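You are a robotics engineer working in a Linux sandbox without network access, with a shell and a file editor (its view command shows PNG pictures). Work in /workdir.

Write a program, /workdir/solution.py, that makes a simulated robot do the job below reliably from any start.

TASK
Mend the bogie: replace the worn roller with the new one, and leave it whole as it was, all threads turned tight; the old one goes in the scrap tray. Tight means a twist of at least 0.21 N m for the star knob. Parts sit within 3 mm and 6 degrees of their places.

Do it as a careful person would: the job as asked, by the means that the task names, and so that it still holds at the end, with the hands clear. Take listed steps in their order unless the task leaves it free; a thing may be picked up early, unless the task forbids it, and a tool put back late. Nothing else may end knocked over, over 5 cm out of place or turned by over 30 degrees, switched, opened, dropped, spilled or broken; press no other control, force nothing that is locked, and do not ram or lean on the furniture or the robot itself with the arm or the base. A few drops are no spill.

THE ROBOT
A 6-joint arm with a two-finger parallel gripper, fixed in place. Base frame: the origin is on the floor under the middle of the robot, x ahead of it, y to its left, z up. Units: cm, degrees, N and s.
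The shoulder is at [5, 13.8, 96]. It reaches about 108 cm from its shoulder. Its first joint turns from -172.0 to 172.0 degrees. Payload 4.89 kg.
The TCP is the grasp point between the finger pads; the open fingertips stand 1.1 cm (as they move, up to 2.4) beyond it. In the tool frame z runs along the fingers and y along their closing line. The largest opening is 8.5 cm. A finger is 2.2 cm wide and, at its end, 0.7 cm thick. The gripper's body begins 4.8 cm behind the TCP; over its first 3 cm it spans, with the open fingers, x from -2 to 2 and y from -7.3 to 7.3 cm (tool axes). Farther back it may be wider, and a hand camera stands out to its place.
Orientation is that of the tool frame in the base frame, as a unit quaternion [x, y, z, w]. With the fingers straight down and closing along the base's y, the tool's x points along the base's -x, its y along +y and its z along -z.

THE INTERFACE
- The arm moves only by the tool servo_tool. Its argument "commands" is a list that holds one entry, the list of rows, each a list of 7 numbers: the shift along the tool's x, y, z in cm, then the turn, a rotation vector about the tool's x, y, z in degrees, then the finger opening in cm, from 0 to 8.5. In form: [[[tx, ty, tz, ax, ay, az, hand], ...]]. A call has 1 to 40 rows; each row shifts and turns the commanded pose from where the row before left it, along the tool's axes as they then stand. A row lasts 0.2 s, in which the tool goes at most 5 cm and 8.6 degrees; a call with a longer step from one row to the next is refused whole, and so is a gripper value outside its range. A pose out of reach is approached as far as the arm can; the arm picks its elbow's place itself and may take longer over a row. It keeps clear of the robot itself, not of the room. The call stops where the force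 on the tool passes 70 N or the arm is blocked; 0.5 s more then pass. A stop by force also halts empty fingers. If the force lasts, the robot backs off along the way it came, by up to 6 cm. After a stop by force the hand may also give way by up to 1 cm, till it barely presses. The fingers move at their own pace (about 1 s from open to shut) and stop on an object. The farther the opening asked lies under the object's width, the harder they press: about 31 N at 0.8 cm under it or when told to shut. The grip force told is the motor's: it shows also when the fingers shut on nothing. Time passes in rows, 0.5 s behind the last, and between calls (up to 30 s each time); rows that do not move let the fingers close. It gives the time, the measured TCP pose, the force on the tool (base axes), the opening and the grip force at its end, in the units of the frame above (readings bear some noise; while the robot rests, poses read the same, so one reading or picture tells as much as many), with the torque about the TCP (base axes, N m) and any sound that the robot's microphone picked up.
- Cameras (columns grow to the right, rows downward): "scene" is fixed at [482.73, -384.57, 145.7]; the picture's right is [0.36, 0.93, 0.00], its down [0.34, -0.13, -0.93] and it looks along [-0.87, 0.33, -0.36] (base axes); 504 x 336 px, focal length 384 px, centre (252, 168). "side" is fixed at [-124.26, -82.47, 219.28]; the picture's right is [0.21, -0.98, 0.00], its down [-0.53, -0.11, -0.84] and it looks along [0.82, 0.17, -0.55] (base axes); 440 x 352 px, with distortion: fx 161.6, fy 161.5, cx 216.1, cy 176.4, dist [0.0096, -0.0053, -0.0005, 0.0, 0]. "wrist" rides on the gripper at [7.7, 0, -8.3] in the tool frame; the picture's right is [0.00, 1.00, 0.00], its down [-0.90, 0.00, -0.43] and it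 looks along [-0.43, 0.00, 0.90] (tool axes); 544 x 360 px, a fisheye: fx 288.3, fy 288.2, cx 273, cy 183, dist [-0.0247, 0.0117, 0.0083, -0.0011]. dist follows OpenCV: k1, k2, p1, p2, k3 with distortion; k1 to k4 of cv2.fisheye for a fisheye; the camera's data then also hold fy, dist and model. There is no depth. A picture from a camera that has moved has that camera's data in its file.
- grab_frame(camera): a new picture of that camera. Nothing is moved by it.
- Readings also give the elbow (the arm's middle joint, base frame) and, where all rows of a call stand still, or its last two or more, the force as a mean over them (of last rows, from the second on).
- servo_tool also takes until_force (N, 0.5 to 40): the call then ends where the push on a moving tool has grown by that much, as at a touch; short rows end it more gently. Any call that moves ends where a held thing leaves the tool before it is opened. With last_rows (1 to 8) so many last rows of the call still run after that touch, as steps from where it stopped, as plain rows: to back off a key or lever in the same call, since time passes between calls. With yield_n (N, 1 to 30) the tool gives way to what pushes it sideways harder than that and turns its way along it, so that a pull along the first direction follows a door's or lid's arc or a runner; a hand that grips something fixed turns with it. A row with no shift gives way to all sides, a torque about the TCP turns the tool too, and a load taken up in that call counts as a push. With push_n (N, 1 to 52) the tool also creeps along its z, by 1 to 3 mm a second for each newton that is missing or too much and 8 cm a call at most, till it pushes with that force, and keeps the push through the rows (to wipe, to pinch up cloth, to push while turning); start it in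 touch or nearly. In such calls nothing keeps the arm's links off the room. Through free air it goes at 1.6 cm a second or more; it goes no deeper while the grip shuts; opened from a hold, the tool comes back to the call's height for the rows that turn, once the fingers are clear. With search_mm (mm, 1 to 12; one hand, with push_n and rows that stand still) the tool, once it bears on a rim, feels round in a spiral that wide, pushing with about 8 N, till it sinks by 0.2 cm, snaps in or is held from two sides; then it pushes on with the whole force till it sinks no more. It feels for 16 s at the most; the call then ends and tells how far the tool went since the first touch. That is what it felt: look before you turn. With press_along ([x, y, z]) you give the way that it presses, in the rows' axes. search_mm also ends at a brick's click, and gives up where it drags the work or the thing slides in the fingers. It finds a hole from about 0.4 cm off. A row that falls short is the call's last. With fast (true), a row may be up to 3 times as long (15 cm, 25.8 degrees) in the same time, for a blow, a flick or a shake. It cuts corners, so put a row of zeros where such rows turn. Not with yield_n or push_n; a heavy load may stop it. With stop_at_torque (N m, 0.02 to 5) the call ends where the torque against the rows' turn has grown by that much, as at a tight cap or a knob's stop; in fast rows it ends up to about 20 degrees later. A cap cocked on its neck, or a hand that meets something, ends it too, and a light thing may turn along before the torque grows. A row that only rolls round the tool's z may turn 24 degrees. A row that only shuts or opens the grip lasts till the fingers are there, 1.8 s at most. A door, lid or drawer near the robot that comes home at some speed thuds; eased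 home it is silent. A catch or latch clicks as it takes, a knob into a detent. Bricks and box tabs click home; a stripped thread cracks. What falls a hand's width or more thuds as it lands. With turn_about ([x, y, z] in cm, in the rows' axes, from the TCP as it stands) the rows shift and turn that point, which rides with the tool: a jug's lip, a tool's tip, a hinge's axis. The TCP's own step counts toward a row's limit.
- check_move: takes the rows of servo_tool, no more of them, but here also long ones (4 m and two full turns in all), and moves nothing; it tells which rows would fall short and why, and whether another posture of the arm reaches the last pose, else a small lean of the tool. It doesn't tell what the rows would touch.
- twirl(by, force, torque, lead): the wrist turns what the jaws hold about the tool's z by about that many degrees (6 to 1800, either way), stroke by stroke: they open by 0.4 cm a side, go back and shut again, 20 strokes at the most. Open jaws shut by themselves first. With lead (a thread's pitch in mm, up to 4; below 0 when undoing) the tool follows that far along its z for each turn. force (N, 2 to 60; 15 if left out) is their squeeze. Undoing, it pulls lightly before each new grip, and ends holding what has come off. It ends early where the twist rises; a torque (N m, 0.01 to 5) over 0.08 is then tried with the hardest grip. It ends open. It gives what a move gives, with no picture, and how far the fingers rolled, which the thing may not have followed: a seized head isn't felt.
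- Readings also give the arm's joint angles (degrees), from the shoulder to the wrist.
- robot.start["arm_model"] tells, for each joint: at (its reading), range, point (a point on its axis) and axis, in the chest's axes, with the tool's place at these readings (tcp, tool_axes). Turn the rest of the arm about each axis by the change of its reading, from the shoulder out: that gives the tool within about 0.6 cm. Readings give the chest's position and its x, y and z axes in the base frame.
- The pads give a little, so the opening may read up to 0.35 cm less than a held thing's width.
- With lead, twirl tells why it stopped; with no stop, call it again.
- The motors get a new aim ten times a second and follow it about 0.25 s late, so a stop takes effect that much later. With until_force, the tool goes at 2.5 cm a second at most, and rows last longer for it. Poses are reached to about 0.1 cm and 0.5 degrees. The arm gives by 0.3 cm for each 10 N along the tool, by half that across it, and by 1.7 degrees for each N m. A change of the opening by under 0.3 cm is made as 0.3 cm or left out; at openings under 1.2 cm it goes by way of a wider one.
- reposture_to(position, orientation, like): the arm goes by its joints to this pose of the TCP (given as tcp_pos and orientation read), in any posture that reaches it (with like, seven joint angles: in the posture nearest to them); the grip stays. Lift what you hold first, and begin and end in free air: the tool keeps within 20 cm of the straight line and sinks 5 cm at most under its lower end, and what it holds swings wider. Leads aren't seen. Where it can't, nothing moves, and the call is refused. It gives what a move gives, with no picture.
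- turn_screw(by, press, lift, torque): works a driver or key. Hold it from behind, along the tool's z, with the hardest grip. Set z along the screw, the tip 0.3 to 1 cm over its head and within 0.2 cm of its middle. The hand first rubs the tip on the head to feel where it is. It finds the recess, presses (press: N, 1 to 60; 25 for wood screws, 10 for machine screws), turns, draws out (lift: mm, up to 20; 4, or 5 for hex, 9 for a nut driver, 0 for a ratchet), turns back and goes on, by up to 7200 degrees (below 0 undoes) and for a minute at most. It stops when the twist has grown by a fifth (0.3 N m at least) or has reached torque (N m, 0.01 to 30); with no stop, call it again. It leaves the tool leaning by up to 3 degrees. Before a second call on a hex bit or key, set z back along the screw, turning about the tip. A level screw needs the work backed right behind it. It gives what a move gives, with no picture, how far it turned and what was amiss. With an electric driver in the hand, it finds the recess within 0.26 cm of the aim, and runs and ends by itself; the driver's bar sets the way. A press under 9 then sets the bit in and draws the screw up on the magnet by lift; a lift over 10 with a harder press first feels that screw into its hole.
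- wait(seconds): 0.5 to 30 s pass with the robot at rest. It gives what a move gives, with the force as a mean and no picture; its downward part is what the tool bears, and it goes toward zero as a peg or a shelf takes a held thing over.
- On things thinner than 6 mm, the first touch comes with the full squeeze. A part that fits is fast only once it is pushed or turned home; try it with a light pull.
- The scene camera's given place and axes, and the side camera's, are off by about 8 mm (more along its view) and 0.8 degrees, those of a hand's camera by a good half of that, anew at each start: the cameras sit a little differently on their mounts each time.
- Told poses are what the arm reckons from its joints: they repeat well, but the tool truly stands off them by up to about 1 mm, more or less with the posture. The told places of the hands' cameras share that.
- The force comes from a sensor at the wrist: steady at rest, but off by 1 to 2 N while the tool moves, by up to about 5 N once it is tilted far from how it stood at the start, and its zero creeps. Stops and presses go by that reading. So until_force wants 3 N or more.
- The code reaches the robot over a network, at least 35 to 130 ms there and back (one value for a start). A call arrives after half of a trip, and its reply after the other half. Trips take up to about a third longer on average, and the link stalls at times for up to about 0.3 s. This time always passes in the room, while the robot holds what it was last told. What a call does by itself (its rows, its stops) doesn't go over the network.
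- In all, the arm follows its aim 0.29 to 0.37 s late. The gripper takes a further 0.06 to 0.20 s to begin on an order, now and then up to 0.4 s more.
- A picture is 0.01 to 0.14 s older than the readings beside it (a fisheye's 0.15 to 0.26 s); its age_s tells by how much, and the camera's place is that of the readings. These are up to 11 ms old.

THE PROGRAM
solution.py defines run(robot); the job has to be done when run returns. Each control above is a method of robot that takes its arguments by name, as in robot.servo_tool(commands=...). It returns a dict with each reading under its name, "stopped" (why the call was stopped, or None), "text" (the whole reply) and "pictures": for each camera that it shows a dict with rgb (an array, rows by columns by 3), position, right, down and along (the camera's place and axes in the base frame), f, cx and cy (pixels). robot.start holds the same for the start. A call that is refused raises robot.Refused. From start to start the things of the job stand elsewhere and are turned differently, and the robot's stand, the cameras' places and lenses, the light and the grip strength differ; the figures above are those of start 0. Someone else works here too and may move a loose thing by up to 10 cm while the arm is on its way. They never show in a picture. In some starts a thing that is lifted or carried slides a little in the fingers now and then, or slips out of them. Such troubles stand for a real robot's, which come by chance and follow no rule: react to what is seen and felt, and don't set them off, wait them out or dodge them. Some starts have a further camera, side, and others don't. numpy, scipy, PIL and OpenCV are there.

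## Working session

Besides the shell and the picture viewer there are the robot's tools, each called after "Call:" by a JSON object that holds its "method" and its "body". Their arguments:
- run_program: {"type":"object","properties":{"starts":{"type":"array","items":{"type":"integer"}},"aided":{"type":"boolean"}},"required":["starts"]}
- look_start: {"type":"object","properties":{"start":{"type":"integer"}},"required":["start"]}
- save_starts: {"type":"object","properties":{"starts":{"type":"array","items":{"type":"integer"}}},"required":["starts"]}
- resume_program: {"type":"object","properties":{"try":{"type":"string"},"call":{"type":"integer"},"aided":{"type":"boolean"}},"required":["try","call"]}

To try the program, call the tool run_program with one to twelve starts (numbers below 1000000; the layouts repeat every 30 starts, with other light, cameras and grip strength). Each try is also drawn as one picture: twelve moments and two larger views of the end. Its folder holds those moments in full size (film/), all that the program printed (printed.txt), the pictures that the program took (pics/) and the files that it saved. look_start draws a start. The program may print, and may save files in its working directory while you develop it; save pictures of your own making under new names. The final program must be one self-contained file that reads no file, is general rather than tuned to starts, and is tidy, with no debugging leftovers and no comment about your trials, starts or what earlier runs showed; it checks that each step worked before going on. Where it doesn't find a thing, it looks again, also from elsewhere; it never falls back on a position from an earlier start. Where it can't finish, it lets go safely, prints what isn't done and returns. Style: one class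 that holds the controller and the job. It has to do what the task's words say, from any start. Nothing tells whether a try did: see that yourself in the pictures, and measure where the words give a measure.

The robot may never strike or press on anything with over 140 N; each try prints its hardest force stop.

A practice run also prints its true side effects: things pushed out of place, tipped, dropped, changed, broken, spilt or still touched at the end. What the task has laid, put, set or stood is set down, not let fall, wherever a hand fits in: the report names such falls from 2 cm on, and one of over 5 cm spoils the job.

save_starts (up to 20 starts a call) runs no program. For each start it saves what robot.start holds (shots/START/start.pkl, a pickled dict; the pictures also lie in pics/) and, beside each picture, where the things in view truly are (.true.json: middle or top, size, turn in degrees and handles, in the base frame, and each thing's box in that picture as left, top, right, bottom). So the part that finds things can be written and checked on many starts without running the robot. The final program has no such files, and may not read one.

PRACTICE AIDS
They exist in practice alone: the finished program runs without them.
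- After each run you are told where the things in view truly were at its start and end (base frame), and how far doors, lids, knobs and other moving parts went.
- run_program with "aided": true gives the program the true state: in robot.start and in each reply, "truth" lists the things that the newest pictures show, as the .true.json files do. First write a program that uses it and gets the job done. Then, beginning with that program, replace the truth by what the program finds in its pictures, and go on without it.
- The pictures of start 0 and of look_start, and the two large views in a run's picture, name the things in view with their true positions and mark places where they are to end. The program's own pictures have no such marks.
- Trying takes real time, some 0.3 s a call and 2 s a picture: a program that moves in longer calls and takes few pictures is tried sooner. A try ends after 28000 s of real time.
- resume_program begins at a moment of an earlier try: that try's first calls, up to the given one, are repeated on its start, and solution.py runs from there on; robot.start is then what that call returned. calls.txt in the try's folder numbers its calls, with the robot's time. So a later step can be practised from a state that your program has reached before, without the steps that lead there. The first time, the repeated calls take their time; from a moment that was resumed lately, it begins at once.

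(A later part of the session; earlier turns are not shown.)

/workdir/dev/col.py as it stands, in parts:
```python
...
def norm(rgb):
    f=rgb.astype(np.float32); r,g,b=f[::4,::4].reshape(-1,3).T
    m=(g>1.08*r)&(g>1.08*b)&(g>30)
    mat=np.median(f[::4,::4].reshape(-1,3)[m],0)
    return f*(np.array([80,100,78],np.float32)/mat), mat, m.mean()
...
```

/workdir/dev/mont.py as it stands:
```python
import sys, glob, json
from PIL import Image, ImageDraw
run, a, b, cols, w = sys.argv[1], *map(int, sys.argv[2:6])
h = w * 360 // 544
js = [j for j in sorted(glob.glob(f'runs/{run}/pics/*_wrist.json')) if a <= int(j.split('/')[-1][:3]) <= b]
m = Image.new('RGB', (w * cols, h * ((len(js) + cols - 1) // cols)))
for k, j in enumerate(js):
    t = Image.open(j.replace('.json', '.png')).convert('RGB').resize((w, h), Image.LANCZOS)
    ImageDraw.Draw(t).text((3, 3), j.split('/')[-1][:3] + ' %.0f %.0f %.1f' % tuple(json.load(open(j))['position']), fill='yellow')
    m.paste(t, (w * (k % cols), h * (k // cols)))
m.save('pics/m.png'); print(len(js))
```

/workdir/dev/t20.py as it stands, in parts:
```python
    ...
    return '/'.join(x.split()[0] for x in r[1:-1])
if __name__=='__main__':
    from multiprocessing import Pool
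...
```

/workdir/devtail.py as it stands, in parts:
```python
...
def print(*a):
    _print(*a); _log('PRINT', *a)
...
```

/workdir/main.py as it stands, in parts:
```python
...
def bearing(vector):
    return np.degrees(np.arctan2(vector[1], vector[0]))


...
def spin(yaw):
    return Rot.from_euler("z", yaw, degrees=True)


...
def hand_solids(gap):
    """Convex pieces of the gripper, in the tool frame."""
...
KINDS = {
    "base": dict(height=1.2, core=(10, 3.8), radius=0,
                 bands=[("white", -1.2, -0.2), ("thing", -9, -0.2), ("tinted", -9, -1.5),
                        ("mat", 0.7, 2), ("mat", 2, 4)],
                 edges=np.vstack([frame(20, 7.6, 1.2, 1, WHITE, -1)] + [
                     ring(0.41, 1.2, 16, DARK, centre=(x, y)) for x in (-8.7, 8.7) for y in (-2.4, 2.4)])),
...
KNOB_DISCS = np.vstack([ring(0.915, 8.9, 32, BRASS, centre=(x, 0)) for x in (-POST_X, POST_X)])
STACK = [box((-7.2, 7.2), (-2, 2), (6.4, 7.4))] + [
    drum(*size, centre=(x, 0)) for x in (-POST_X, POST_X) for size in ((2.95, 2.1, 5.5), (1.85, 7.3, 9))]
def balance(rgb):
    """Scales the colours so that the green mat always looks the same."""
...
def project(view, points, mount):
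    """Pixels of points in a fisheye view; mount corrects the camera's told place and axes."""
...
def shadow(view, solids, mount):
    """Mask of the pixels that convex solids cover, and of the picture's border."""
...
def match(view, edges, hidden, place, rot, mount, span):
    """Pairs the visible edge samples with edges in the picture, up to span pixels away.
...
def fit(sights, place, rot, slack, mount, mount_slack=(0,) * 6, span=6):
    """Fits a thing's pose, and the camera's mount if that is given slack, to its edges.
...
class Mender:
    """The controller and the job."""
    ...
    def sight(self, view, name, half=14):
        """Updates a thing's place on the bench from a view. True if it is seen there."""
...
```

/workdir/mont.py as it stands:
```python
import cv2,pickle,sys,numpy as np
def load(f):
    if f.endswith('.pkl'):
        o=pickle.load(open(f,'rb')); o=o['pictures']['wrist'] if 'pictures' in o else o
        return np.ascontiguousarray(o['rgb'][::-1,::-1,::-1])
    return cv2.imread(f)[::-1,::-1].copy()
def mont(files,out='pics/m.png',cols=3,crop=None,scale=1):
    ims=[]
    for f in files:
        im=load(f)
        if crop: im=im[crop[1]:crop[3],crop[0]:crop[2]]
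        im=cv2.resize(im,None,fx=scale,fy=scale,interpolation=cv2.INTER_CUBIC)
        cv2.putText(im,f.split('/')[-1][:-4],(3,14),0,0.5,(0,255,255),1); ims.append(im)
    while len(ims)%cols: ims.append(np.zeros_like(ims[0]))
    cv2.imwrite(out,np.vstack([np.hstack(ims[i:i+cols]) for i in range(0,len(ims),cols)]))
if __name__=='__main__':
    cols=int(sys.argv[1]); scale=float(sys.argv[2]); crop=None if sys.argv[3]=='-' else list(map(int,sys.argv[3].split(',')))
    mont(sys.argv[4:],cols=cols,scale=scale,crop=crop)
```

View /workdir/pics/end.png

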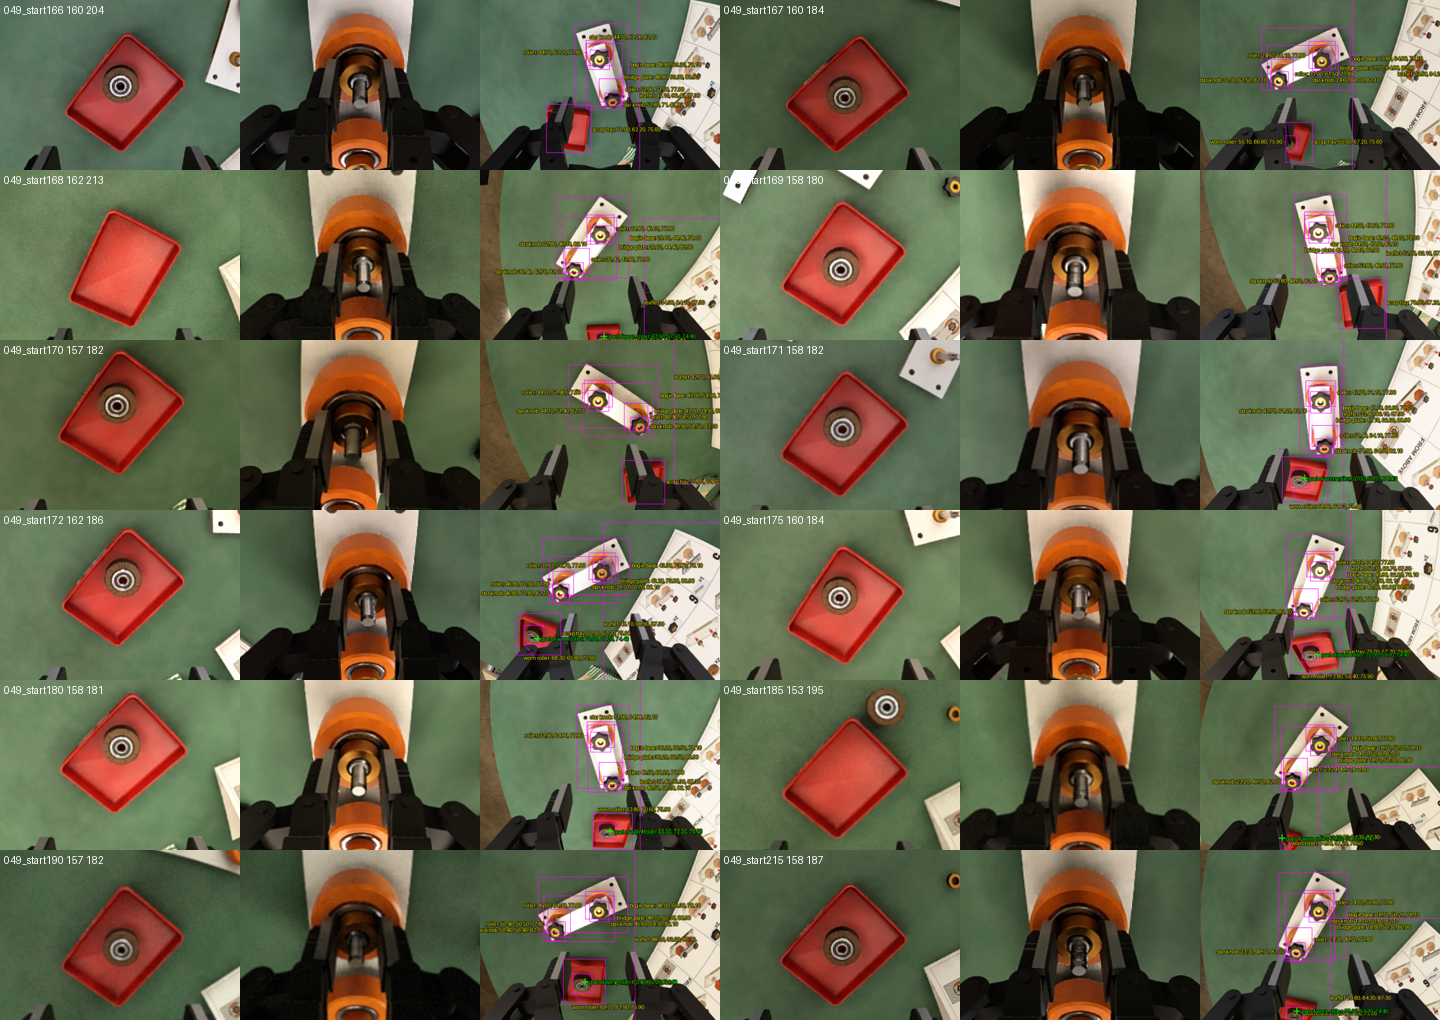

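View /workdir/pics/m.png

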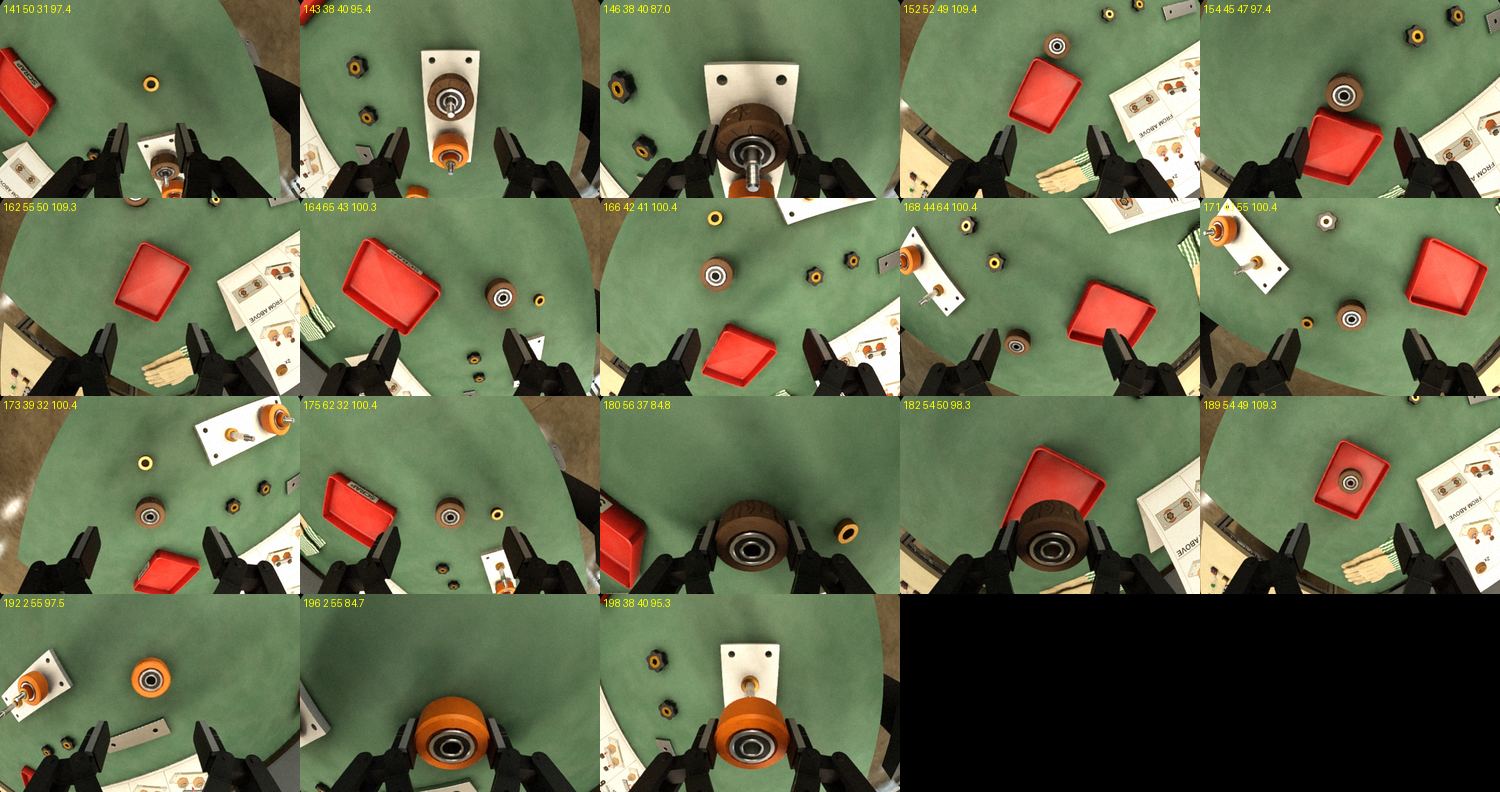

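Call:
{"method": "run_program", "body": {"starts": [173,174,176,177,178,179,181,182,183,184,186,187]}}

```text
start 173: the program ran to its end; ended at 560 s after 224 calls; force stops 0; side effects: none; picture: runs/050_start173/film.png
truly, at the start (base frame, cm): bogie base middle [26.0, 42.1, 78.1], turned 27.0 degrees; bronze spacer middle [21.9, 40.0, 79.8], turned 27.0 degrees; roller middle [21.9, 40.0, 77.8], turned 27.0 degrees; bronze spacer middle [30.1, 44.2, 79.8], turned 27.0 degrees; bridge plate middle [26.0, 42.1, 80.9], turned 27.0 degrees; star knob middle [21.9, 40.0, 82.1], turned 27.0 degrees; star knob middle [30.1, 44.2, 82.1], turned 27.0 degrees; worn roller middle [30.1, 44.2, 77.8], turned 27.0 degrees; scrap top [53.1, 54.9, 74.4], turned -65.0 degrees; scrap tray middle [53.1, 54.9, 75.6], turned -65.0 degrees
truly, at the end (base frame, cm): bogie base middle [25.9, 42.1, 78.1], turned 27.0 degrees; roller middle [21.8, 40.0, 77.8], turned 27.0 degrees; roller middle [30.0, 44.2, 77.8], turned 33.0 degrees; bridge plate middle [25.9, 42.1, 80.9], turned 27.0 degrees; star knob middle [21.8, 40.0, 82.1], turned -16.0 degrees; star knob middle [30.0, 44.2, 82.1], turned -65.0 degrees; worn roller middle [52.7, 54.7, 75.9], turned -155.0 degrees; scrap top [53.1, 54.9, 74.4], turned -65.0 degrees; scrap tray middle [53.1, 54.9, 75.6], turned -65.0 degrees
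second knob: turned with 0.33 N m
first knob: turned with 0.33 N m
The bogie is mended.

start 174: the program ran to its end; ended at 544 s after 220 calls; force stops 0; side effects: none; picture: runs/050_start174/film.png
truly, at the start (base frame, cm): bogie base middle [25.0, 64.7, 78.1], turned -8.0 degrees; bronze spacer middle [20.5, 65.4, 79.8], turned -8.0 degrees; roller middle [20.5, 65.4, 77.8], turned -8.0 degrees; bronze spacer middle [29.6, 64.1, 79.8], turned -8.0 degrees; roller middle [12.3, 50.8, 75.5], turned -175.0 degrees; bridge plate middle [25.0, 64.7, 80.9], turned -8.0 degrees; star knob middle [20.5, 65.4, 82.1], turned -8.0 degrees; star knob middle [29.6, 64.1, 82.1], turned -8.0 degrees; worn roller middle [29.6, 64.1, 77.8], turned -8.0 degrees; scrap top [60.0, 62.2, 74.4], turned 3.0 degrees
truly, at the end (base frame, cm): bogie base middle [25.0, 64.8, 78.1], turned -8.0 degrees; roller middle [20.5, 65.4, 77.8], turned -8.0 degrees; roller middle [29.6, 64.2, 77.8], turned -49.0 degrees; bridge plate middle [25.0, 64.8, 80.9], turned -8.0 degrees; star knob middle [20.5, 65.4, 82.1], turned -71.0 degrees; star knob middle [29.6, 64.1, 82.1], turned -46.0 degrees; scrap top [60.0, 62.2, 74.4], turned 3.0 degrees; leaflet middle [24.4, 90.9, 87.3], turned -3.0 degrees
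second knob: turned with 0.34 N m
first knob: turned with 0.37 N m
The bogie is mended.

start 176: the program ran to its end; ended at 573 s after 238 calls; force stops 0; side effects: none; picture: runs/050_start176/film.png
truly, at the start (base frame, cm): bogie base middle [19.4, 53.0, 78.1], turned -21.0 degrees; roller middle [15.1, 54.6, 77.8], turned -21.0 degrees; roller middle [16.3, 74.8, 75.5], turned -142.0 degrees; bridge plate middle [19.4, 53.0, 80.9], turned -21.0 degrees; star knob middle [15.1, 54.6, 82.1], turned -21.0 degrees; star knob middle [23.7, 51.3, 82.1], turned -21.0 degrees; worn roller middle [23.7, 51.3, 77.8], turned -21.0 degrees; scrap top [33.3, 76.8, 74.4], turned 177.0 degrees; scrap tray middle [33.3, 76.8, 75.6], turned 177.0 degrees
truly, at the end (base frame, cm): bogie base middle [19.3, 52.9, 78.1], turned -21.0 degrees; roller middle [15.0, 54.6, 77.8], turned -21.0 degrees; roller middle [23.6, 51.2, 77.8], turned -50.0 degrees; bridge plate middle [19.3, 52.9, 80.9], turned -21.0 degrees; star knob middle [15.0, 54.6, 82.1], turned -82.0 degrees; star knob middle [23.6, 51.2, 82.1], turned -53.0 degrees; worn roller middle [33.4, 76.0, 75.9], turned -90.0 degrees; scrap top [33.3, 76.8, 74.4], turned 177.0 degrees; scrap tray middle [33.3, 76.8, 75.6], turned 177.0 degrees
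spacer: it slipped out of the fingers
second knob: turned with 0.36 N m
first knob: turned with 0.37 N m
The bogie is mended.

start 177: the program ran to its end; ended at 575 s after 244 calls; force stops 0; side effects: none; picture: runs/050_start177/film.png
truly, at the start (base frame, cm): bogie base middle [42.6, 36.3, 78.1], turned 46.0 degrees; roller middle [39.4, 33.0, 77.8], turned 46.0 degrees; roller middle [21.4, 44.4, 75.5], turned -101.0 degrees; bridge plate middle [42.6, 36.3, 80.9], turned 46.0 degrees; star knob middle [39.4, 33.0, 82.1], turned 46.0 degrees; star knob middle [45.8, 39.6, 82.1], turned 46.0 degrees; worn roller middle [45.8, 39.6, 77.8], turned 46.0 degrees; scrap top [70.0, 57.2, 74.4], turned 3.0 degrees
truly, at the end (base frame, cm): bogie base middle [42.5, 36.4, 78.1], turned 46.0 degrees; roller middle [39.4, 33.0, 77.8], turned 46.0 degrees; roller middle [45.7, 39.7, 77.8], turned 87.0 degrees; bridge plate middle [42.6, 36.4, 80.9], turned 47.0 degrees; star knob middle [39.3, 33.1, 82.1], turned 24.0 degrees; star knob middle [45.7, 39.7, 82.1], turned -64.0 degrees; worn roller middle [69.6, 57.1, 75.9], turned -156.0 degrees; scrap top [70.0, 57.2, 74.4], turned 3.0 degrees
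worn roller: it slipped out of the fingers
second knob: turned with 0.33 N m
first knob: turned with 0.33 N m
The bogie is mended.

start 178: the program ran to its end; ended at 553 s after 225 calls; force stops 0; side effects: none; picture: runs/050_start178/film.png
truly, at the start (base frame, cm): bogie base middle [38.3, 58.4, 78.1], turned 34.0 degrees; roller middle [34.4, 55.8, 77.8], turned 34.0 degrees; roller middle [9.0, 70.1, 75.5], turned 157.0 degrees; bridge plate middle [38.3, 58.4, 80.9], turned 34.0 degrees; star knob middle [34.4, 55.8, 82.1], turned 34.0 degrees; worn roller middle [42.1, 60.9, 77.8], turned 34.0 degrees; scrap top [65.0, 57.2, 74.4], turned 3.0 degrees
truly, at the end (base frame, cm): bogie base middle [38.1, 58.3, 78.1], turned 34.0 degrees; roller middle [34.2, 55.8, 77.8], turned 34.0 degrees; roller middle [41.9, 60.9, 77.8], turned -27.0 degrees; bridge plate middle [38.0, 58.4, 80.9], turned 34.0 degrees; star knob middle [34.2, 55.8, 82.1], turned -35.0 degrees; star knob middle [41.9, 60.9, 82.1], turned -55.0 degrees; worn roller middle [64.9, 57.0, 75.9], turned -87.0 degrees; scrap top [65.0, 57.2, 74.4], turned 3.0 degrees; leaflet middle [40.6, 85.5, 87.3], turned 11.0 degrees; scrap tray middle [65.0, 57.2, 75.6], turned 3.0 degrees
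second knob: turned with 0.32 N m
first knob: turned with 0.32 N m
The bogie is mended.

start 179: the program ran to its end; ended at 563 s after 232 calls; force stops 0; side effects: none; picture: runs/050_start179/film.png
truly, at the start (base frame, cm): bogie base middle [23.6, 64.5, 78.1], turned -54.0 degrees; roller middle [20.9, 68.2, 77.8], turned -54.0 degrees; roller middle [46.8, 59.8, 75.5], turned 43.0 degrees; bridge plate middle [23.6, 64.5, 80.9], turned -54.0 degrees; star knob middle [20.9, 68.2, 82.1], turned -54.0 degrees; star knob middle [26.4, 60.8, 82.1], turned -54.0 degrees; worn roller middle [26.4, 60.8, 77.8], turned -54.0 degrees
truly, at the end (base frame, cm): bogie base middle [23.5, 64.4, 78.1], turned -53.0 degrees; roller middle [20.8, 68.1, 77.8], turned -53.0 degrees; roller middle [26.3, 60.7, 77.8], turned 125.0 degrees; bridge plate middle [23.5, 64.5, 80.9], turned -53.0 degrees; star knob middle [20.8, 68.1, 82.1], turned -105.0 degrees; star knob middle [26.3, 60.7, 82.1], turned 138.0 degrees; leaflet middle [33.6, 89.5, 87.3], turned 6.0 degrees
worn roller: it slipped out of the fingers
second knob: turned with 0.39 N m
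first knob: turned with 0.36 N m
The bogie is mended.

start 181: the program ran to its end; ended at 547 s after 222 calls; force stops 0; side effects: none; picture: runs/050_start181/film.png
truly, at the start (base frame, cm): bogie base middle [26.2, 65.7, 78.1], turned 1.0 degrees; roller middle [21.6, 65.6, 77.8], turned 1.0 degrees; roller middle [18.0, 55.2, 75.5], turned 91.0 degrees; bridge plate middle [26.2, 65.7, 80.9], turned 1.0 degrees; star knob middle [21.6, 65.6, 82.1], turned 1.0 degrees; star knob middle [30.8, 65.8, 82.1], turned 1.0 degrees; worn roller middle [30.8, 65.8, 77.8], turned 1.0 degrees; scrap top [65.0, 62.2, 74.4], turned 3.0 degrees
truly, at the end (base frame, cm): bogie base middle [26.1, 65.6, 78.1], turned 2.0 degrees; roller middle [21.5, 65.5, 77.8], turned 1.0 degrees; roller middle [30.7, 65.8, 77.8], turned -132.0 degrees; bridge plate middle [26.0, 65.6, 80.9], turned 1.0 degrees; star knob middle [21.5, 65.5, 82.1], turned -56.0 degrees; star knob middle [30.7, 65.8, 82.1], turned -50.0 degrees; worn roller middle [64.8, 61.9, 75.9], turned -90.0 degrees; scrap top [65.0, 62.2, 74.4], turned 3.0 degrees; leaflet middle [33.9, 87.2, 87.3], turned 0.0 degrees
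second knob: turned with 0.36 N m
first knob: turned with 0.31 N m
The bogie is mended.

start 182: the program ran to its end; ended at 728 s after 301 calls; force stops 0; side effects: none; picture: runs/050_start182/film.png
truly, at the start (base frame, cm): bogie base middle [46.6, 68.2, 78.1], turned 32.0 degrees; roller middle [42.7, 65.8, 77.8], turned 32.0 degrees; roller middle [22.7, 70.4, 75.5], turned 70.0 degrees; bridge plate middle [46.6, 68.2, 80.9], turned 32.0 degrees; star knob middle [42.7, 65.8, 82.1], turned 32.0 degrees; star knob middle [50.5, 70.7, 82.1], turned 32.0 degrees; worn roller middle [50.5, 70.7, 77.8], turned 32.0 degrees; scrap top [70.0, 72.2, 74.4], turned 3.0 degrees; leaflet middle [34.3, 96.0, 87.3], turned -8.0 degrees
truly, at the end (base frame, cm): bogie base middle [46.5, 68.3, 78.1], turned 32.0 degrees; roller middle [42.6, 65.8, 77.8], turned 32.0 degrees; roller middle [50.4, 70.7, 77.8], turned -162.0 degrees; bridge plate middle [46.4, 68.3, 80.9], turned 32.0 degrees; star knob middle [42.6, 65.8, 82.1], turned 89.0 degrees; star knob middle [50.4, 70.7, 82.1], turned -53.0 degrees; worn roller middle [68.5, 70.7, 75.9], turned -94.0 degrees; scrap top [70.0, 72.2, 74.4], turned 3.0 degrees; leaflet middle [34.3, 96.0, 87.3], turned -8.0 degrees; scrap tray middle [70.0, 72.2, 75.6], turned 3.0 degrees
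plate: it slipped out of the fingers
new roller: it slipped out of the fingers
second knob: turned with 0.34 N m
first knob: it was upside down
first knob: turned with 0.32 N m
The bogie is mended.

start 183: the program ran to its end; ended at 540 s after 222 calls; force stops 0; side effects: none; picture: runs/050_start183/film.png
truly, at the start (base frame, cm): bogie base middle [41.6, 64.3, 78.1], turned 14.0 degrees; roller middle [37.2, 63.2, 77.8], turned 14.0 degrees; roller middle [20.4, 50.9, 75.5], turned 9.0 degrees; bridge plate middle [41.6, 64.3, 80.9], turned 14.0 degrees; star knob middle [37.2, 63.2, 82.1], turned 14.0 degrees; worn roller middle [46.1, 65.4, 77.8], turned 14.0 degrees; oil can middle [-15.0, 89.7, 83.3], turned 15.0 degrees
truly, at the end (base frame, cm): bogie base middle [41.6, 64.3, 78.1], turned 14.0 degrees; roller middle [37.2, 63.2, 77.8], turned 14.0 degrees; roller middle [46.1, 65.4, 77.8], turned 161.0 degrees; bridge plate middle [41.6, 64.3, 80.9], turned 14.0 degrees; star knob middle [37.2, 63.2, 82.1], turned -53.0 degrees; star knob middle [46.1, 65.4, 82.1], turned -44.0 degrees; leaflet middle [28.1, 86.5, 87.3], turned -13.0 degrees; scrap tray middle [65.0, 57.2, 75.6], turned 3.0 degrees
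second knob: turned with 0.32 N m
first knob: turned with 0.32 N m
The bogie is mended.

start 184: the program ran to its end; ended at 564 s after 222 calls; force stops 0; side effects: none; picture: runs/050_start184/film.png
truly, at the start (base frame, cm): bogie base middle [33.6, 44.1, 78.1], turned -29.0 degrees; roller middle [29.6, 46.3, 77.8], turned -29.0 degrees; roller middle [19.5, 60.5, 75.5], turned -134.0 degrees; bridge plate middle [33.6, 44.1, 80.9], turned -29.0 degrees; star knob middle [29.6, 46.3, 82.1], turned -29.0 degrees; star knob middle [37.6, 41.8, 82.1], turned -29.0 degrees; scrap top [60.0, 57.2, 74.4], turned 3.0 degrees
truly, at the end (base frame, cm): bogie base middle [33.7, 43.9, 78.1], turned -29.0 degrees; roller middle [29.7, 46.1, 77.8], turned -29.0 degrees; roller middle [37.8, 41.7, 77.8], turned -20.0 degrees; bridge plate middle [33.8, 43.9, 80.9], turned -29.0 degrees; star knob middle [29.7, 46.1, 82.1], turned -102.0 degrees; star knob middle [37.8, 41.7, 82.1], turned -40.0 degrees; worn roller middle [60.1, 57.0, 75.9], turned -95.0 degrees; scrap top [60.0, 57.2, 74.4], turned 3.0 degrees; scrap tray middle [60.0, 57.2, 75.6], turned 3.0 degrees; leaflet middle [26.5, 86.4, 87.3], turned 8.0 degrees
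second knob: turned with 0.49 N m
first knob: turned with 0.31 N m
The bogie is mended.

start 186: the program ran to its end; ended at 552 s after 226 calls; force stops 0; side effects: none; picture: runs/050_start186/film.png
truly, at the start (base frame, cm): bogie base middle [18.9, 67.5, 78.1], turned 27.0 degrees; roller middle [14.8, 65.5, 77.8], turned 27.0 degrees; roller middle [36.5, 65.7, 75.5], turned 140.0 degrees; bridge plate middle [18.9, 67.5, 80.9], turned 27.0 degrees; star knob middle [14.8, 65.5, 82.1], turned 27.0 degrees; star knob middle [23.0, 69.6, 82.1], turned 27.0 degrees; worn roller middle [23.0, 69.6, 77.8], turned 27.0 degrees; scrap top [60.0, 67.2, 74.4], turned 3.0 degrees
truly, at the end (base frame, cm): bogie base middle [18.9, 67.6, 78.1], turned 27.0 degrees; roller middle [14.8, 65.5, 77.8], turned 27.0 degrees; roller middle [23.0, 69.7, 77.8], turned -61.0 degrees; bridge plate middle [18.9, 67.6, 80.9], turned 27.0 degrees; star knob middle [14.8, 65.5, 82.1], turned -38.0 degrees; star knob middle [23.0, 69.7, 82.1], turned -17.0 degrees; scrap top [60.0, 67.2, 74.4], turned 3.0 degrees; leaflet middle [41.7, 89.8, 87.3], turned 3.0 degrees
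second knob: turned with 0.36 N m
first knob: turned with 0.36 N m
The bogie is mended.

start 187: the program ran to its end; ended at 208 s after 133 calls; force stops 0; side effects: none; picture: runs/050_start187/film.png
truly, at the start (base frame, cm): bogie base middle [40.8, 55.4, 78.1], turned -49.0 degrees; roller middle [37.7, 58.8, 77.8], turned -49.0 degrees; roller middle [19.7, 63.3, 75.5], turned 128.0 degrees; bridge plate middle [40.8, 55.4, 80.9], turned -49.0 degrees; star knob middle [37.7, 58.8, 82.1], turned -49.0 degrees; star knob middle [43.8, 51.9, 82.1], turned -49.0 degrees; worn roller middle [43.8, 51.9, 77.8], turned -49.0 degrees; scrap top [60.0, 62.2, 74.4], turned 3.0 degrees
truly, at the end (base frame, cm): bogie base middle [40.8, 55.4, 78.1], turned -49.0 degrees; roller middle [37.7, 58.8, 77.8], turned -49.0 degrees; roller middle [19.7, 63.3, 75.5], turned 128.0 degrees; bridge plate middle [40.8, 55.4, 80.9], turned -49.0 degrees; star knob middle [37.7, 58.8, 82.1], turned -49.0 degrees; star knob middle [43.8, 51.9, 82.1], turned -49.0 degrees; worn roller middle [43.8, 51.9, 77.8], turned -49.0 degrees; scrap top [60.0, 62.2, 74.4], turned 3.0 degrees; scrap tray middle [60.0, 62.2, 75.6], turned 3.0 degrees
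Looking round: the bogie can't be measured
Looking round: the bogie can't be measured
Looking round: the bogie can't be measured
Not done: scrap the worn roller; put on the new roller; put on the spacer; put on the plate; screw on the second knob; screw on the first knob.
```

```bash
cd /workdir && python3 dev/mont.py 050_start187 0 62 5 300; sed -n 1,50p runs/050_start187/calls.txt | tr '\n' ';'
```

```text
23
1 1.5 s servo_tool;2 3.4 s servo_tool;3 3.5 s grab_frame;4 7.4 s servo_tool;5 7.5 s grab_frame;6 11.5 s servo_tool;7 11.6 s grab_frame;8 16.5 s servo_tool;9 16.6 s grab_frame;10 18.7 s servo_tool;11 22.4 s servo_tool;12 23.3 s servo_tool;13 25.3 s servo_tool;14 26.6 s servo_tool;15 29.5 s servo_tool;16 29.6 s grab_frame;17 32.4 s servo_tool;18 32.4 s grab_frame;19 34.4 s servo_tool;20 34.4 s grab_frame;21 36.4 s servo_tool;22 36.5 s grab_frame;23 39.6 s servo_tool;24 39.7 s grab_frame;25 43.3 s servo_tool;26 43.4 s grab_frame;27 46.1 s servo_tool;28 46.2 s grab_frame;29 48.1 s servo_tool;30 48.2 s grab_frame;31 50.1 s servo_tool;32 50.2 s grab_frame;33 53.8 s servo_tool;34 53.9 s grab_frame;35 57.3 s servo_tool;36 57.4 s grab_frame;37 60.4 s servo_tool;38 60.5 s grab_frame;39 62.4 s servo_tool;40 62.5 s grab_frame;41 64.4 s servo_tool;42 64.5 s grab_frame;43 67.8 s servo_tool;44 67.8 s grab_frame;45 70.0 s servo_tool;46 71.9 s servo_tool;47 72.0 s grab_frame;48 76.1 s servo_tool;49 76.2 s grab_frame;50 80.1 s servo_tool;
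```

View /workdir/pics/m.png

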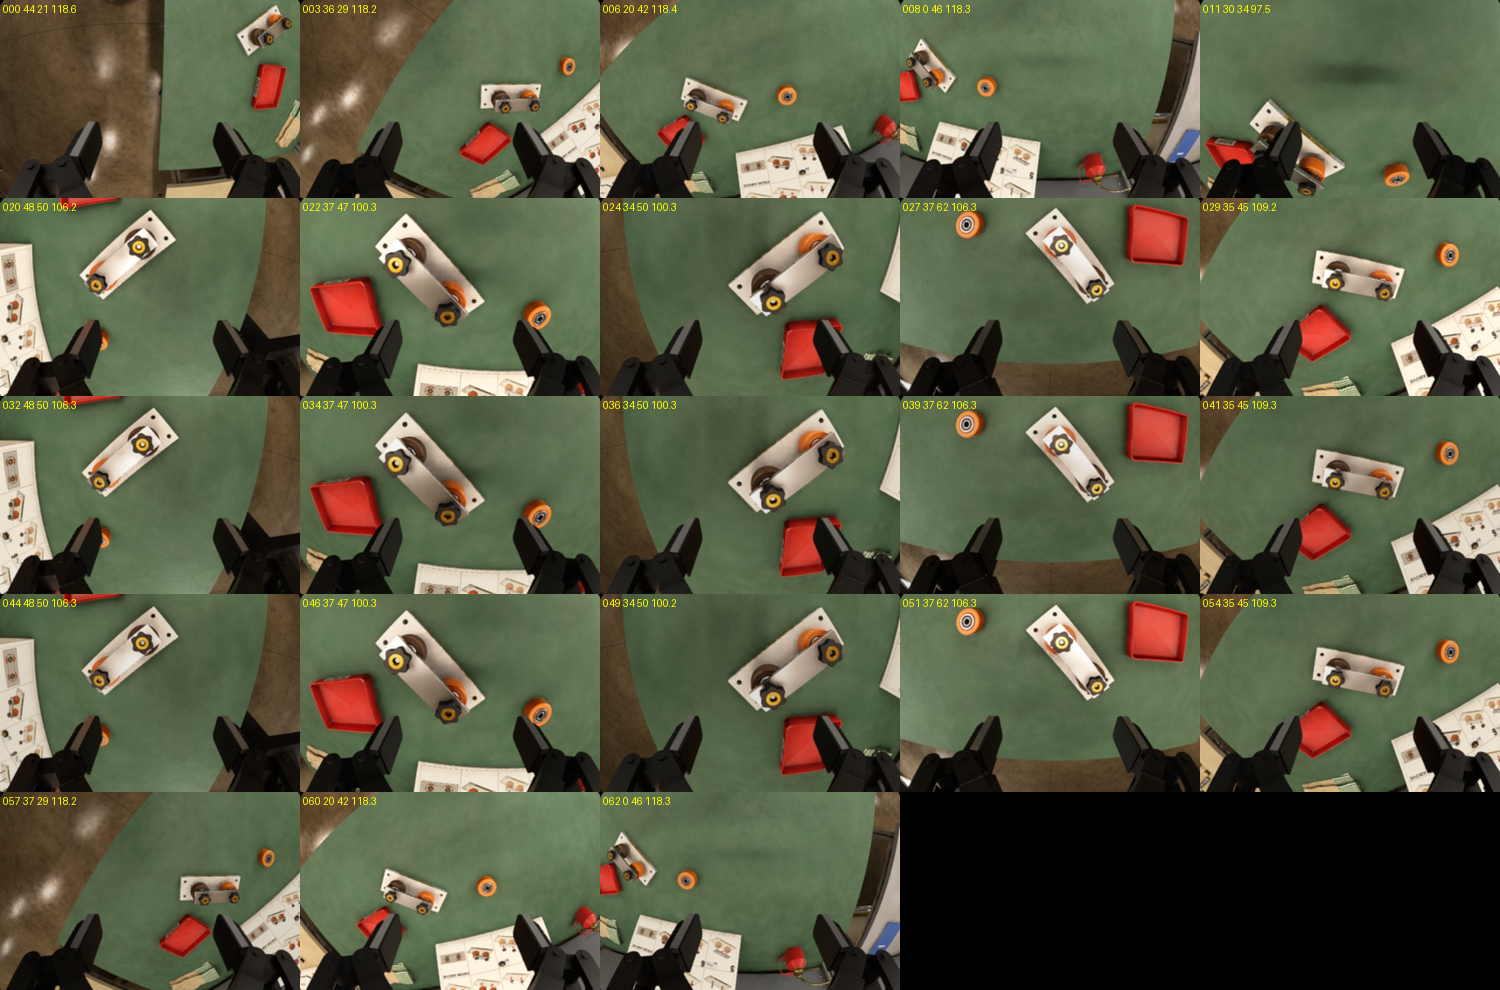

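```bash
cd /workdir && cat > dev/t26.py <<'EOF'
import sys, json, glob, pickle; sys.path.insert(0, '/workdir')
from main import *
from PIL import Image
from multiprocessing import Pool
T = np.array([[0, 1, 0], [-.9, 0, -.43], [-.43, 0, .9]]).T
def load(p):
    v = json.load(open(p.replace('.png', '.json'))); v = {k: (np.array(x) if isinstance(x, list) else x) for k, x in v.items()}
    v['rgb'] = balance(np.asarray(Image.open(p).convert('RGB')))
    R = Rot.from_matrix(np.stack([v['right'], v['down'], v['along']], 1) @ np.linalg.inv(T)); v['tcp'] = v['position'] - R.apply([7.7, 0, -8.3])
    v['hand'] = [v['tcp'] + R.apply(x) for x in hand_solids(8.5)]; v['load'] = []
    return v
def views_of(run):
    ps = sorted(glob.glob(run + '/pics/*_wrist.png'))
    z = [json.load(open(p.replace('.png', '.json')))['position'][2] for p in ps[:25]]
    for i in range(len(z) - 3):
        if abs(z[i] - 106.3) < 1.5 and abs(z[i + 1] - 100.3) < 1.5 and abs(z[i + 2] - 100.3) < 1.5 and abs(z[i + 3] - 106.3) < 1.5: return [load(p) for p in ps[i:i + 4]]
class R: start = {}
def calib(views):
    m = Mender(R); m.bench = float(np.mean([views[1]['tcp'][2], views[2]['tcp'][2]]) - 18.03)
    m.things = dict(base=dict(kind='base', place=np.array([*np.mean([v['tcp'][:2] for v in views], 0), m.bench]), yaw=0.0, mounted=False))
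    m.sight(views[0], 'base', 12); base = m.things['base']
    place, rot, mount = base["place"], spin(base["yaw"]), np.zeros(6)
    for span in (12, 3):
        stack = [place + rot.apply(piece) for piece in STACK]
        sights = [(view, KNOB_DISCS, shadow(view, view["hand"], mount)) for view in views]
        sights += [(view, KINDS["base"]["edges"], shadow(view, view["hand"] + stack, mount)) for view in views]
        place, rot, mount, share = fit(sights, place, rot, [2, 2, 0, 0, 0, 5], mount, [0.5, 0.5, 0.5, 0.01, 0.01, 0.01], span)
    return sights, place, rot, mount, share
def one(run):
    views = views_of(run)
    if not views: return run, None
    sights, place, rot, mount, share = calib(views); per = []
    for s in sights:
        local, uv, normal, n = match(*s, place, rot, mount, 1)
        e = np.sum((project(s[0], place + rot.apply(local), mount) - uv) * normal, axis=1)
        per.append('%d/%d/%d' % (np.sum(np.abs(e) < 1), len(e), n))
    return run, (share, place, bearing(rot.apply([1, 0, 0])), mount, per)
if __name__ == '__main__':
    runs = sorted(r for n in sys.argv[1:] for r in glob.glob(f'runs/{n}*'))
    with Pool(2) as pool: res = [r for r in pool.map(one, runs) if r[1]]
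    print(len(res), 'shares', np.round(sorted(r[1][0] for r in res), 3).tolist())
    for run, (share, place, yaw, mount, per) in sorted(res, key=lambda r: r[1][0])[:6]: print(run, round(share, 3), np.round(place, 2), round(yaw, 1), np.round(mount, 3), per)
EOF
OMP_NUM_THREADS=1 OPENBLAS_NUM_THREADS=1 timeout 560 python3 dev/t26.py 028 035 036 038 042 043 049 050
```

```text
96 shares [0.156, 0.323, 0.401, 0.969, 0.992, 0.996, 0.998, 0.998, 0.998, 0.998, 0.998, 0.998, 0.998, 1.0, 1.0, 1.0, 1.0, 1.0, 1.0, 1.0, 1.0, 1.0, 1.0, 1.0, 1.0, 1.0, 1.0, 1.0, 1.0, 1.0, 1.0, 1.0, 1.0, 1.0, 1.0, 1.0, 1.0, 1.0, 1.0, 1.0, 1.0, 1.0, 1.0, 1.0, 1.0, 1.0, 1.0, 1.0, 1.0, 1.0, 1.0, 1.0, 1.0, 1.0, 1.0, 1.0, 1.0, 1.0, 1.0, 1.0, 1.0, 1.0, 1.0, 1.0, 1.0, 1.0, 1.0, 1.0, 1.0, 1.0, 1.0, 1.0, 1.0, 1.0, 1.0, 1.0, 1.0, 1.0, 1.0, 1.0, 1.0, 1.0, 1.0, 1.0, 1.0, 1.0, 1.0, 1.0, 1.0, 1.0, 1.0, 1.0, 1.0, 1.0, 1.0, 1.0]
runs/038_start138 0.156 [25.2  42.02 74.01] -4.8 [-0.44   1.265  0.397  0.017  0.015  0.015] ['5/10/64', '9/19/64', '12/19/64', '7/19/64', '18/31/94', '19/22/54', '14/19/76', '6/13/66']
runs/035_start129 0.323 [35.18 62.43 74.08] 6.1 [ 0.012  0.054 -0.11  -0.01   0.009 -0.02 ] ['64/64/64', '2/14/64', '9/11/64', '7/16/64', '71/71/71', '14/17/66', '0/5/65', '0/9/65']
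runs/050_start187 0.401 [41.91 55.25 73.99] -49.1 [-0.48  -0.465  0.164 -0.007 -0.    -0.006] ['64/64/64', '0/5/64', '2/8/64', '1/9/64', '94/94/94', '12/21/63', '8/14/55', '43/47/93']
runs/038_start900022 0.969 [43.16 73.76 74.14] -39.4 [ 0.006 -0.396 -0.553 -0.005 -0.     0.   ] ['64/64/64', '63/64/64', '63/64/64', '64/64/64', '88/91/91', '59/59/59', '55/55/55', '76/88/88']
runs/028_start115 0.992 [49.96 62.13 74.12] -33.5 [-0.101  0.164  0.493 -0.008  0.    -0.001] ['64/64/64', '60/64/64', '64/64/64', '64/64/64', '89/89/89', '55/55/55', '56/56/56', '71/71/71']
runs/036_start13570 0.996 [47.98 60.28 74.09] -58.4 [-0.081  0.071 -0.362 -0.008  0.011 -0.002] ['62/64/64', '64/64/64', '64/64/64', '64/64/64', '92/92/92', '56/56/56', '66/66/66', '93/93/93']
```

```bash
cd /workdir && cat > dev/t27.py <<'EOF'
import sys; sys.path.insert(0, '/workdir/dev')
from t26 import *
import zlib
def perturb(views, rng, k):
    d, w = rng.normal(0, 0.3 * k, 3), Rot.from_rotvec(rng.normal(0, 0.3 * k, 3), degrees=True)
    out = []
    for v in views:
        A = np.stack([v['right'], v['down'], v['along']], 1); B = A @ w.as_matrix()
        out.append(dict(v, position=v['position'] + A @ d, right=B[:, 0], down=B[:, 1], along=B[:, 2]))
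    return out
def calib2(views):
    m = Mender(R); m.bench = float(np.mean([views[1]['tcp'][2], views[2]['tcp'][2]]) - 18.03)
    m.things = dict(base=dict(kind='base', place=np.array([*np.mean([v['tcp'][:2] for v in views], 0), m.bench]), yaw=0.0, mounted=False))
    base = m.things['base']; seen = [(v, base['place']) for v in views if m.sight(v, 'base', 12)]
    place = np.mean([p for _, p in seen], 0); rot = spin(base['yaw'])
    mount = np.array([*np.mean([[v[a] @ (place - p) for a in ('right', 'down', 'along')] for v, p in seen], 0), 0, 0, 0])
    for span in (12, 3):
        stack = [place + rot.apply(piece) for piece in STACK]
        sights = [(view, KNOB_DISCS, shadow(view, view["hand"], mount)) for view in views]
        sights += [(view, KINDS["base"]["edges"], shadow(view, view["hand"] + stack, mount)) for view in views]
        place, rot, mount, share = fit(sights, place, rot, [2, 2, 0, 0, 0, 5], mount, [0.5, 0.5, 0.5, 0.01, 0.01, 0.01], span)
    return len(seen), place, rot, mount, share
def one(run):
    views = views_of(run)
    if not views: return None
    rng = np.random.default_rng(zlib.crc32(run.encode())); pv = perturb(views, rng, 2)
    return run, calib(views)[1:], calib2(views), calib(pv)[1:], calib2(pv)
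if __name__ == '__main__':
    runs = sorted(r for n in sys.argv[1:] for r in glob.glob(f'runs/{n}*'))
    with Pool(2) as pool: res = [r for r in pool.map(one, runs) if r]
    for i, n in enumerate(['old', 'new', 'old perturbed', 'new perturbed'], 1):
        print(n, 'fails', sum(r[i][-1] <= 0.92 for r in res), 'of', len(res), np.round(sorted(r[i][-1] for r in res)[:5], 2))
    print('seen', np.bincount([r[2][0] for r in res]), np.bincount([r[4][0] for r in res]))
    d = [(np.linalg.norm(r[1][0] - r[2][1]), np.abs(r[1][2] - r[2][3])[:3].max()) for r in res if r[1][-1] > .92]; print('old vs new: place, mount', np.max(d, 0), np.mean(d, 0))
    print('perturbed place error', np.max([np.linalg.norm(r[4][1] - r[2][1]) for r in res if r[4][-1] > .92]))
    print('mount sd', np.std([r[2][3] for r in res], 0).round(3), 'max', np.abs([r[2][3] for r in res]).max(0).round(3))
    for r in res:
        if r[1][-1] <= .92 or r[2][-1] <= .92: print(r[0], r[2][0], np.round(r[2][1], 2), np.round(r[2][3], 3), r[2][4])
EOF
OMP_NUM_THREADS=1 OPENBLAS_NUM_THREADS=1 timeout 570 python3 dev/t27.py 028 035 036 038 042 043 049 050
```

```text
(no output)
```

```bash
cd /workdir && python3 dev/mont.py 050_start182 28 400 10 150; cat runs/050_start182/printed.txt
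```

```text
58
plate: it slipped out of the fingers
new roller: it slipped out of the fingers
second knob: turned with 0.34 N m
first knob: it was upside down
first knob: turned with 0.32 N m
The bogie is mended.
```

View /workdir/pics/m.png

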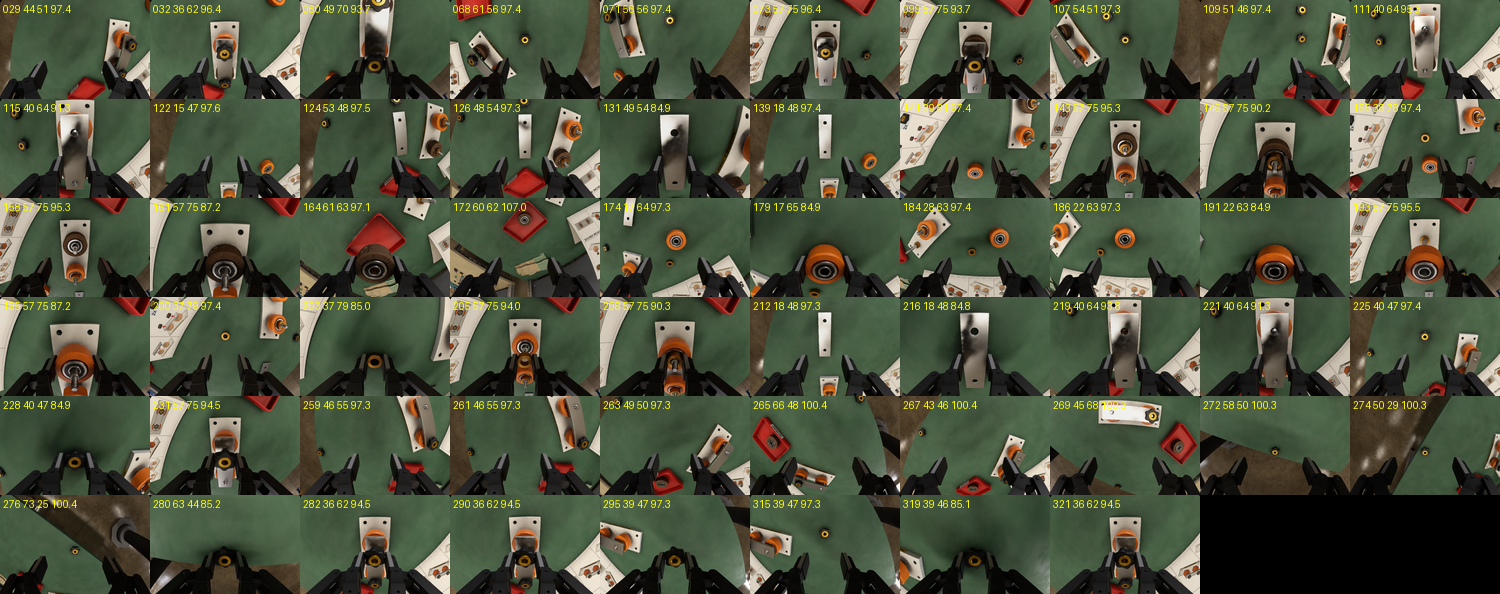

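```bash
cd /workdir && OMP_NUM_THREADS=1 OPENBLAS_NUM_THREADS=1 python3 dev/t27.py 028 035 036 038 042 043 049 050 > /tmp/t27.out 2>&1; cat /tmp/t27.out
```

```text
Still running in the background as job /tmp/bash_jobs.1000/d8e911aad946 (pid 11969).
```

```bash
cat /tmp/t27.out
```

```text
old fails 3 of 96 [0.16 0.32 0.4  0.97 0.99]
new fails 0 of 96 [0.97 0.99 1.   1.   1.  ]
old perturbed fails 36 of 96 [0.12 0.12 0.24 0.24 0.26]
new perturbed fails 0 of 96 [0.97 0.99 1.   1.   1.  ]
seen [ 0  0  1  2 93] [ 0  0  5  9 82]
old vs new: place, mount [0.00025056 0.00120548] [3.29236164e-05 1.47020921e-04]
perturbed place error 0.00510547047474352
mount sd [0.253 0.293 0.56  0.005 0.004 0.005] max [0.668 0.783 1.293 0.013 0.011 0.014]
runs/035_start129 4 [34.87 62.02 74.08] [ 0.668  0.592  0.183 -0.007 -0.007  0.003] 1.0
runs/038_start138 3 [26.14 44.43 74.01] [-0.056  0.21   1.126 -0.012  0.004 -0.002] 1.0
runs/050_start187 4 [40.78 55.33 73.99] [-0.591  0.54   0.644 -0.008  0.001 -0.009] 1.0
```

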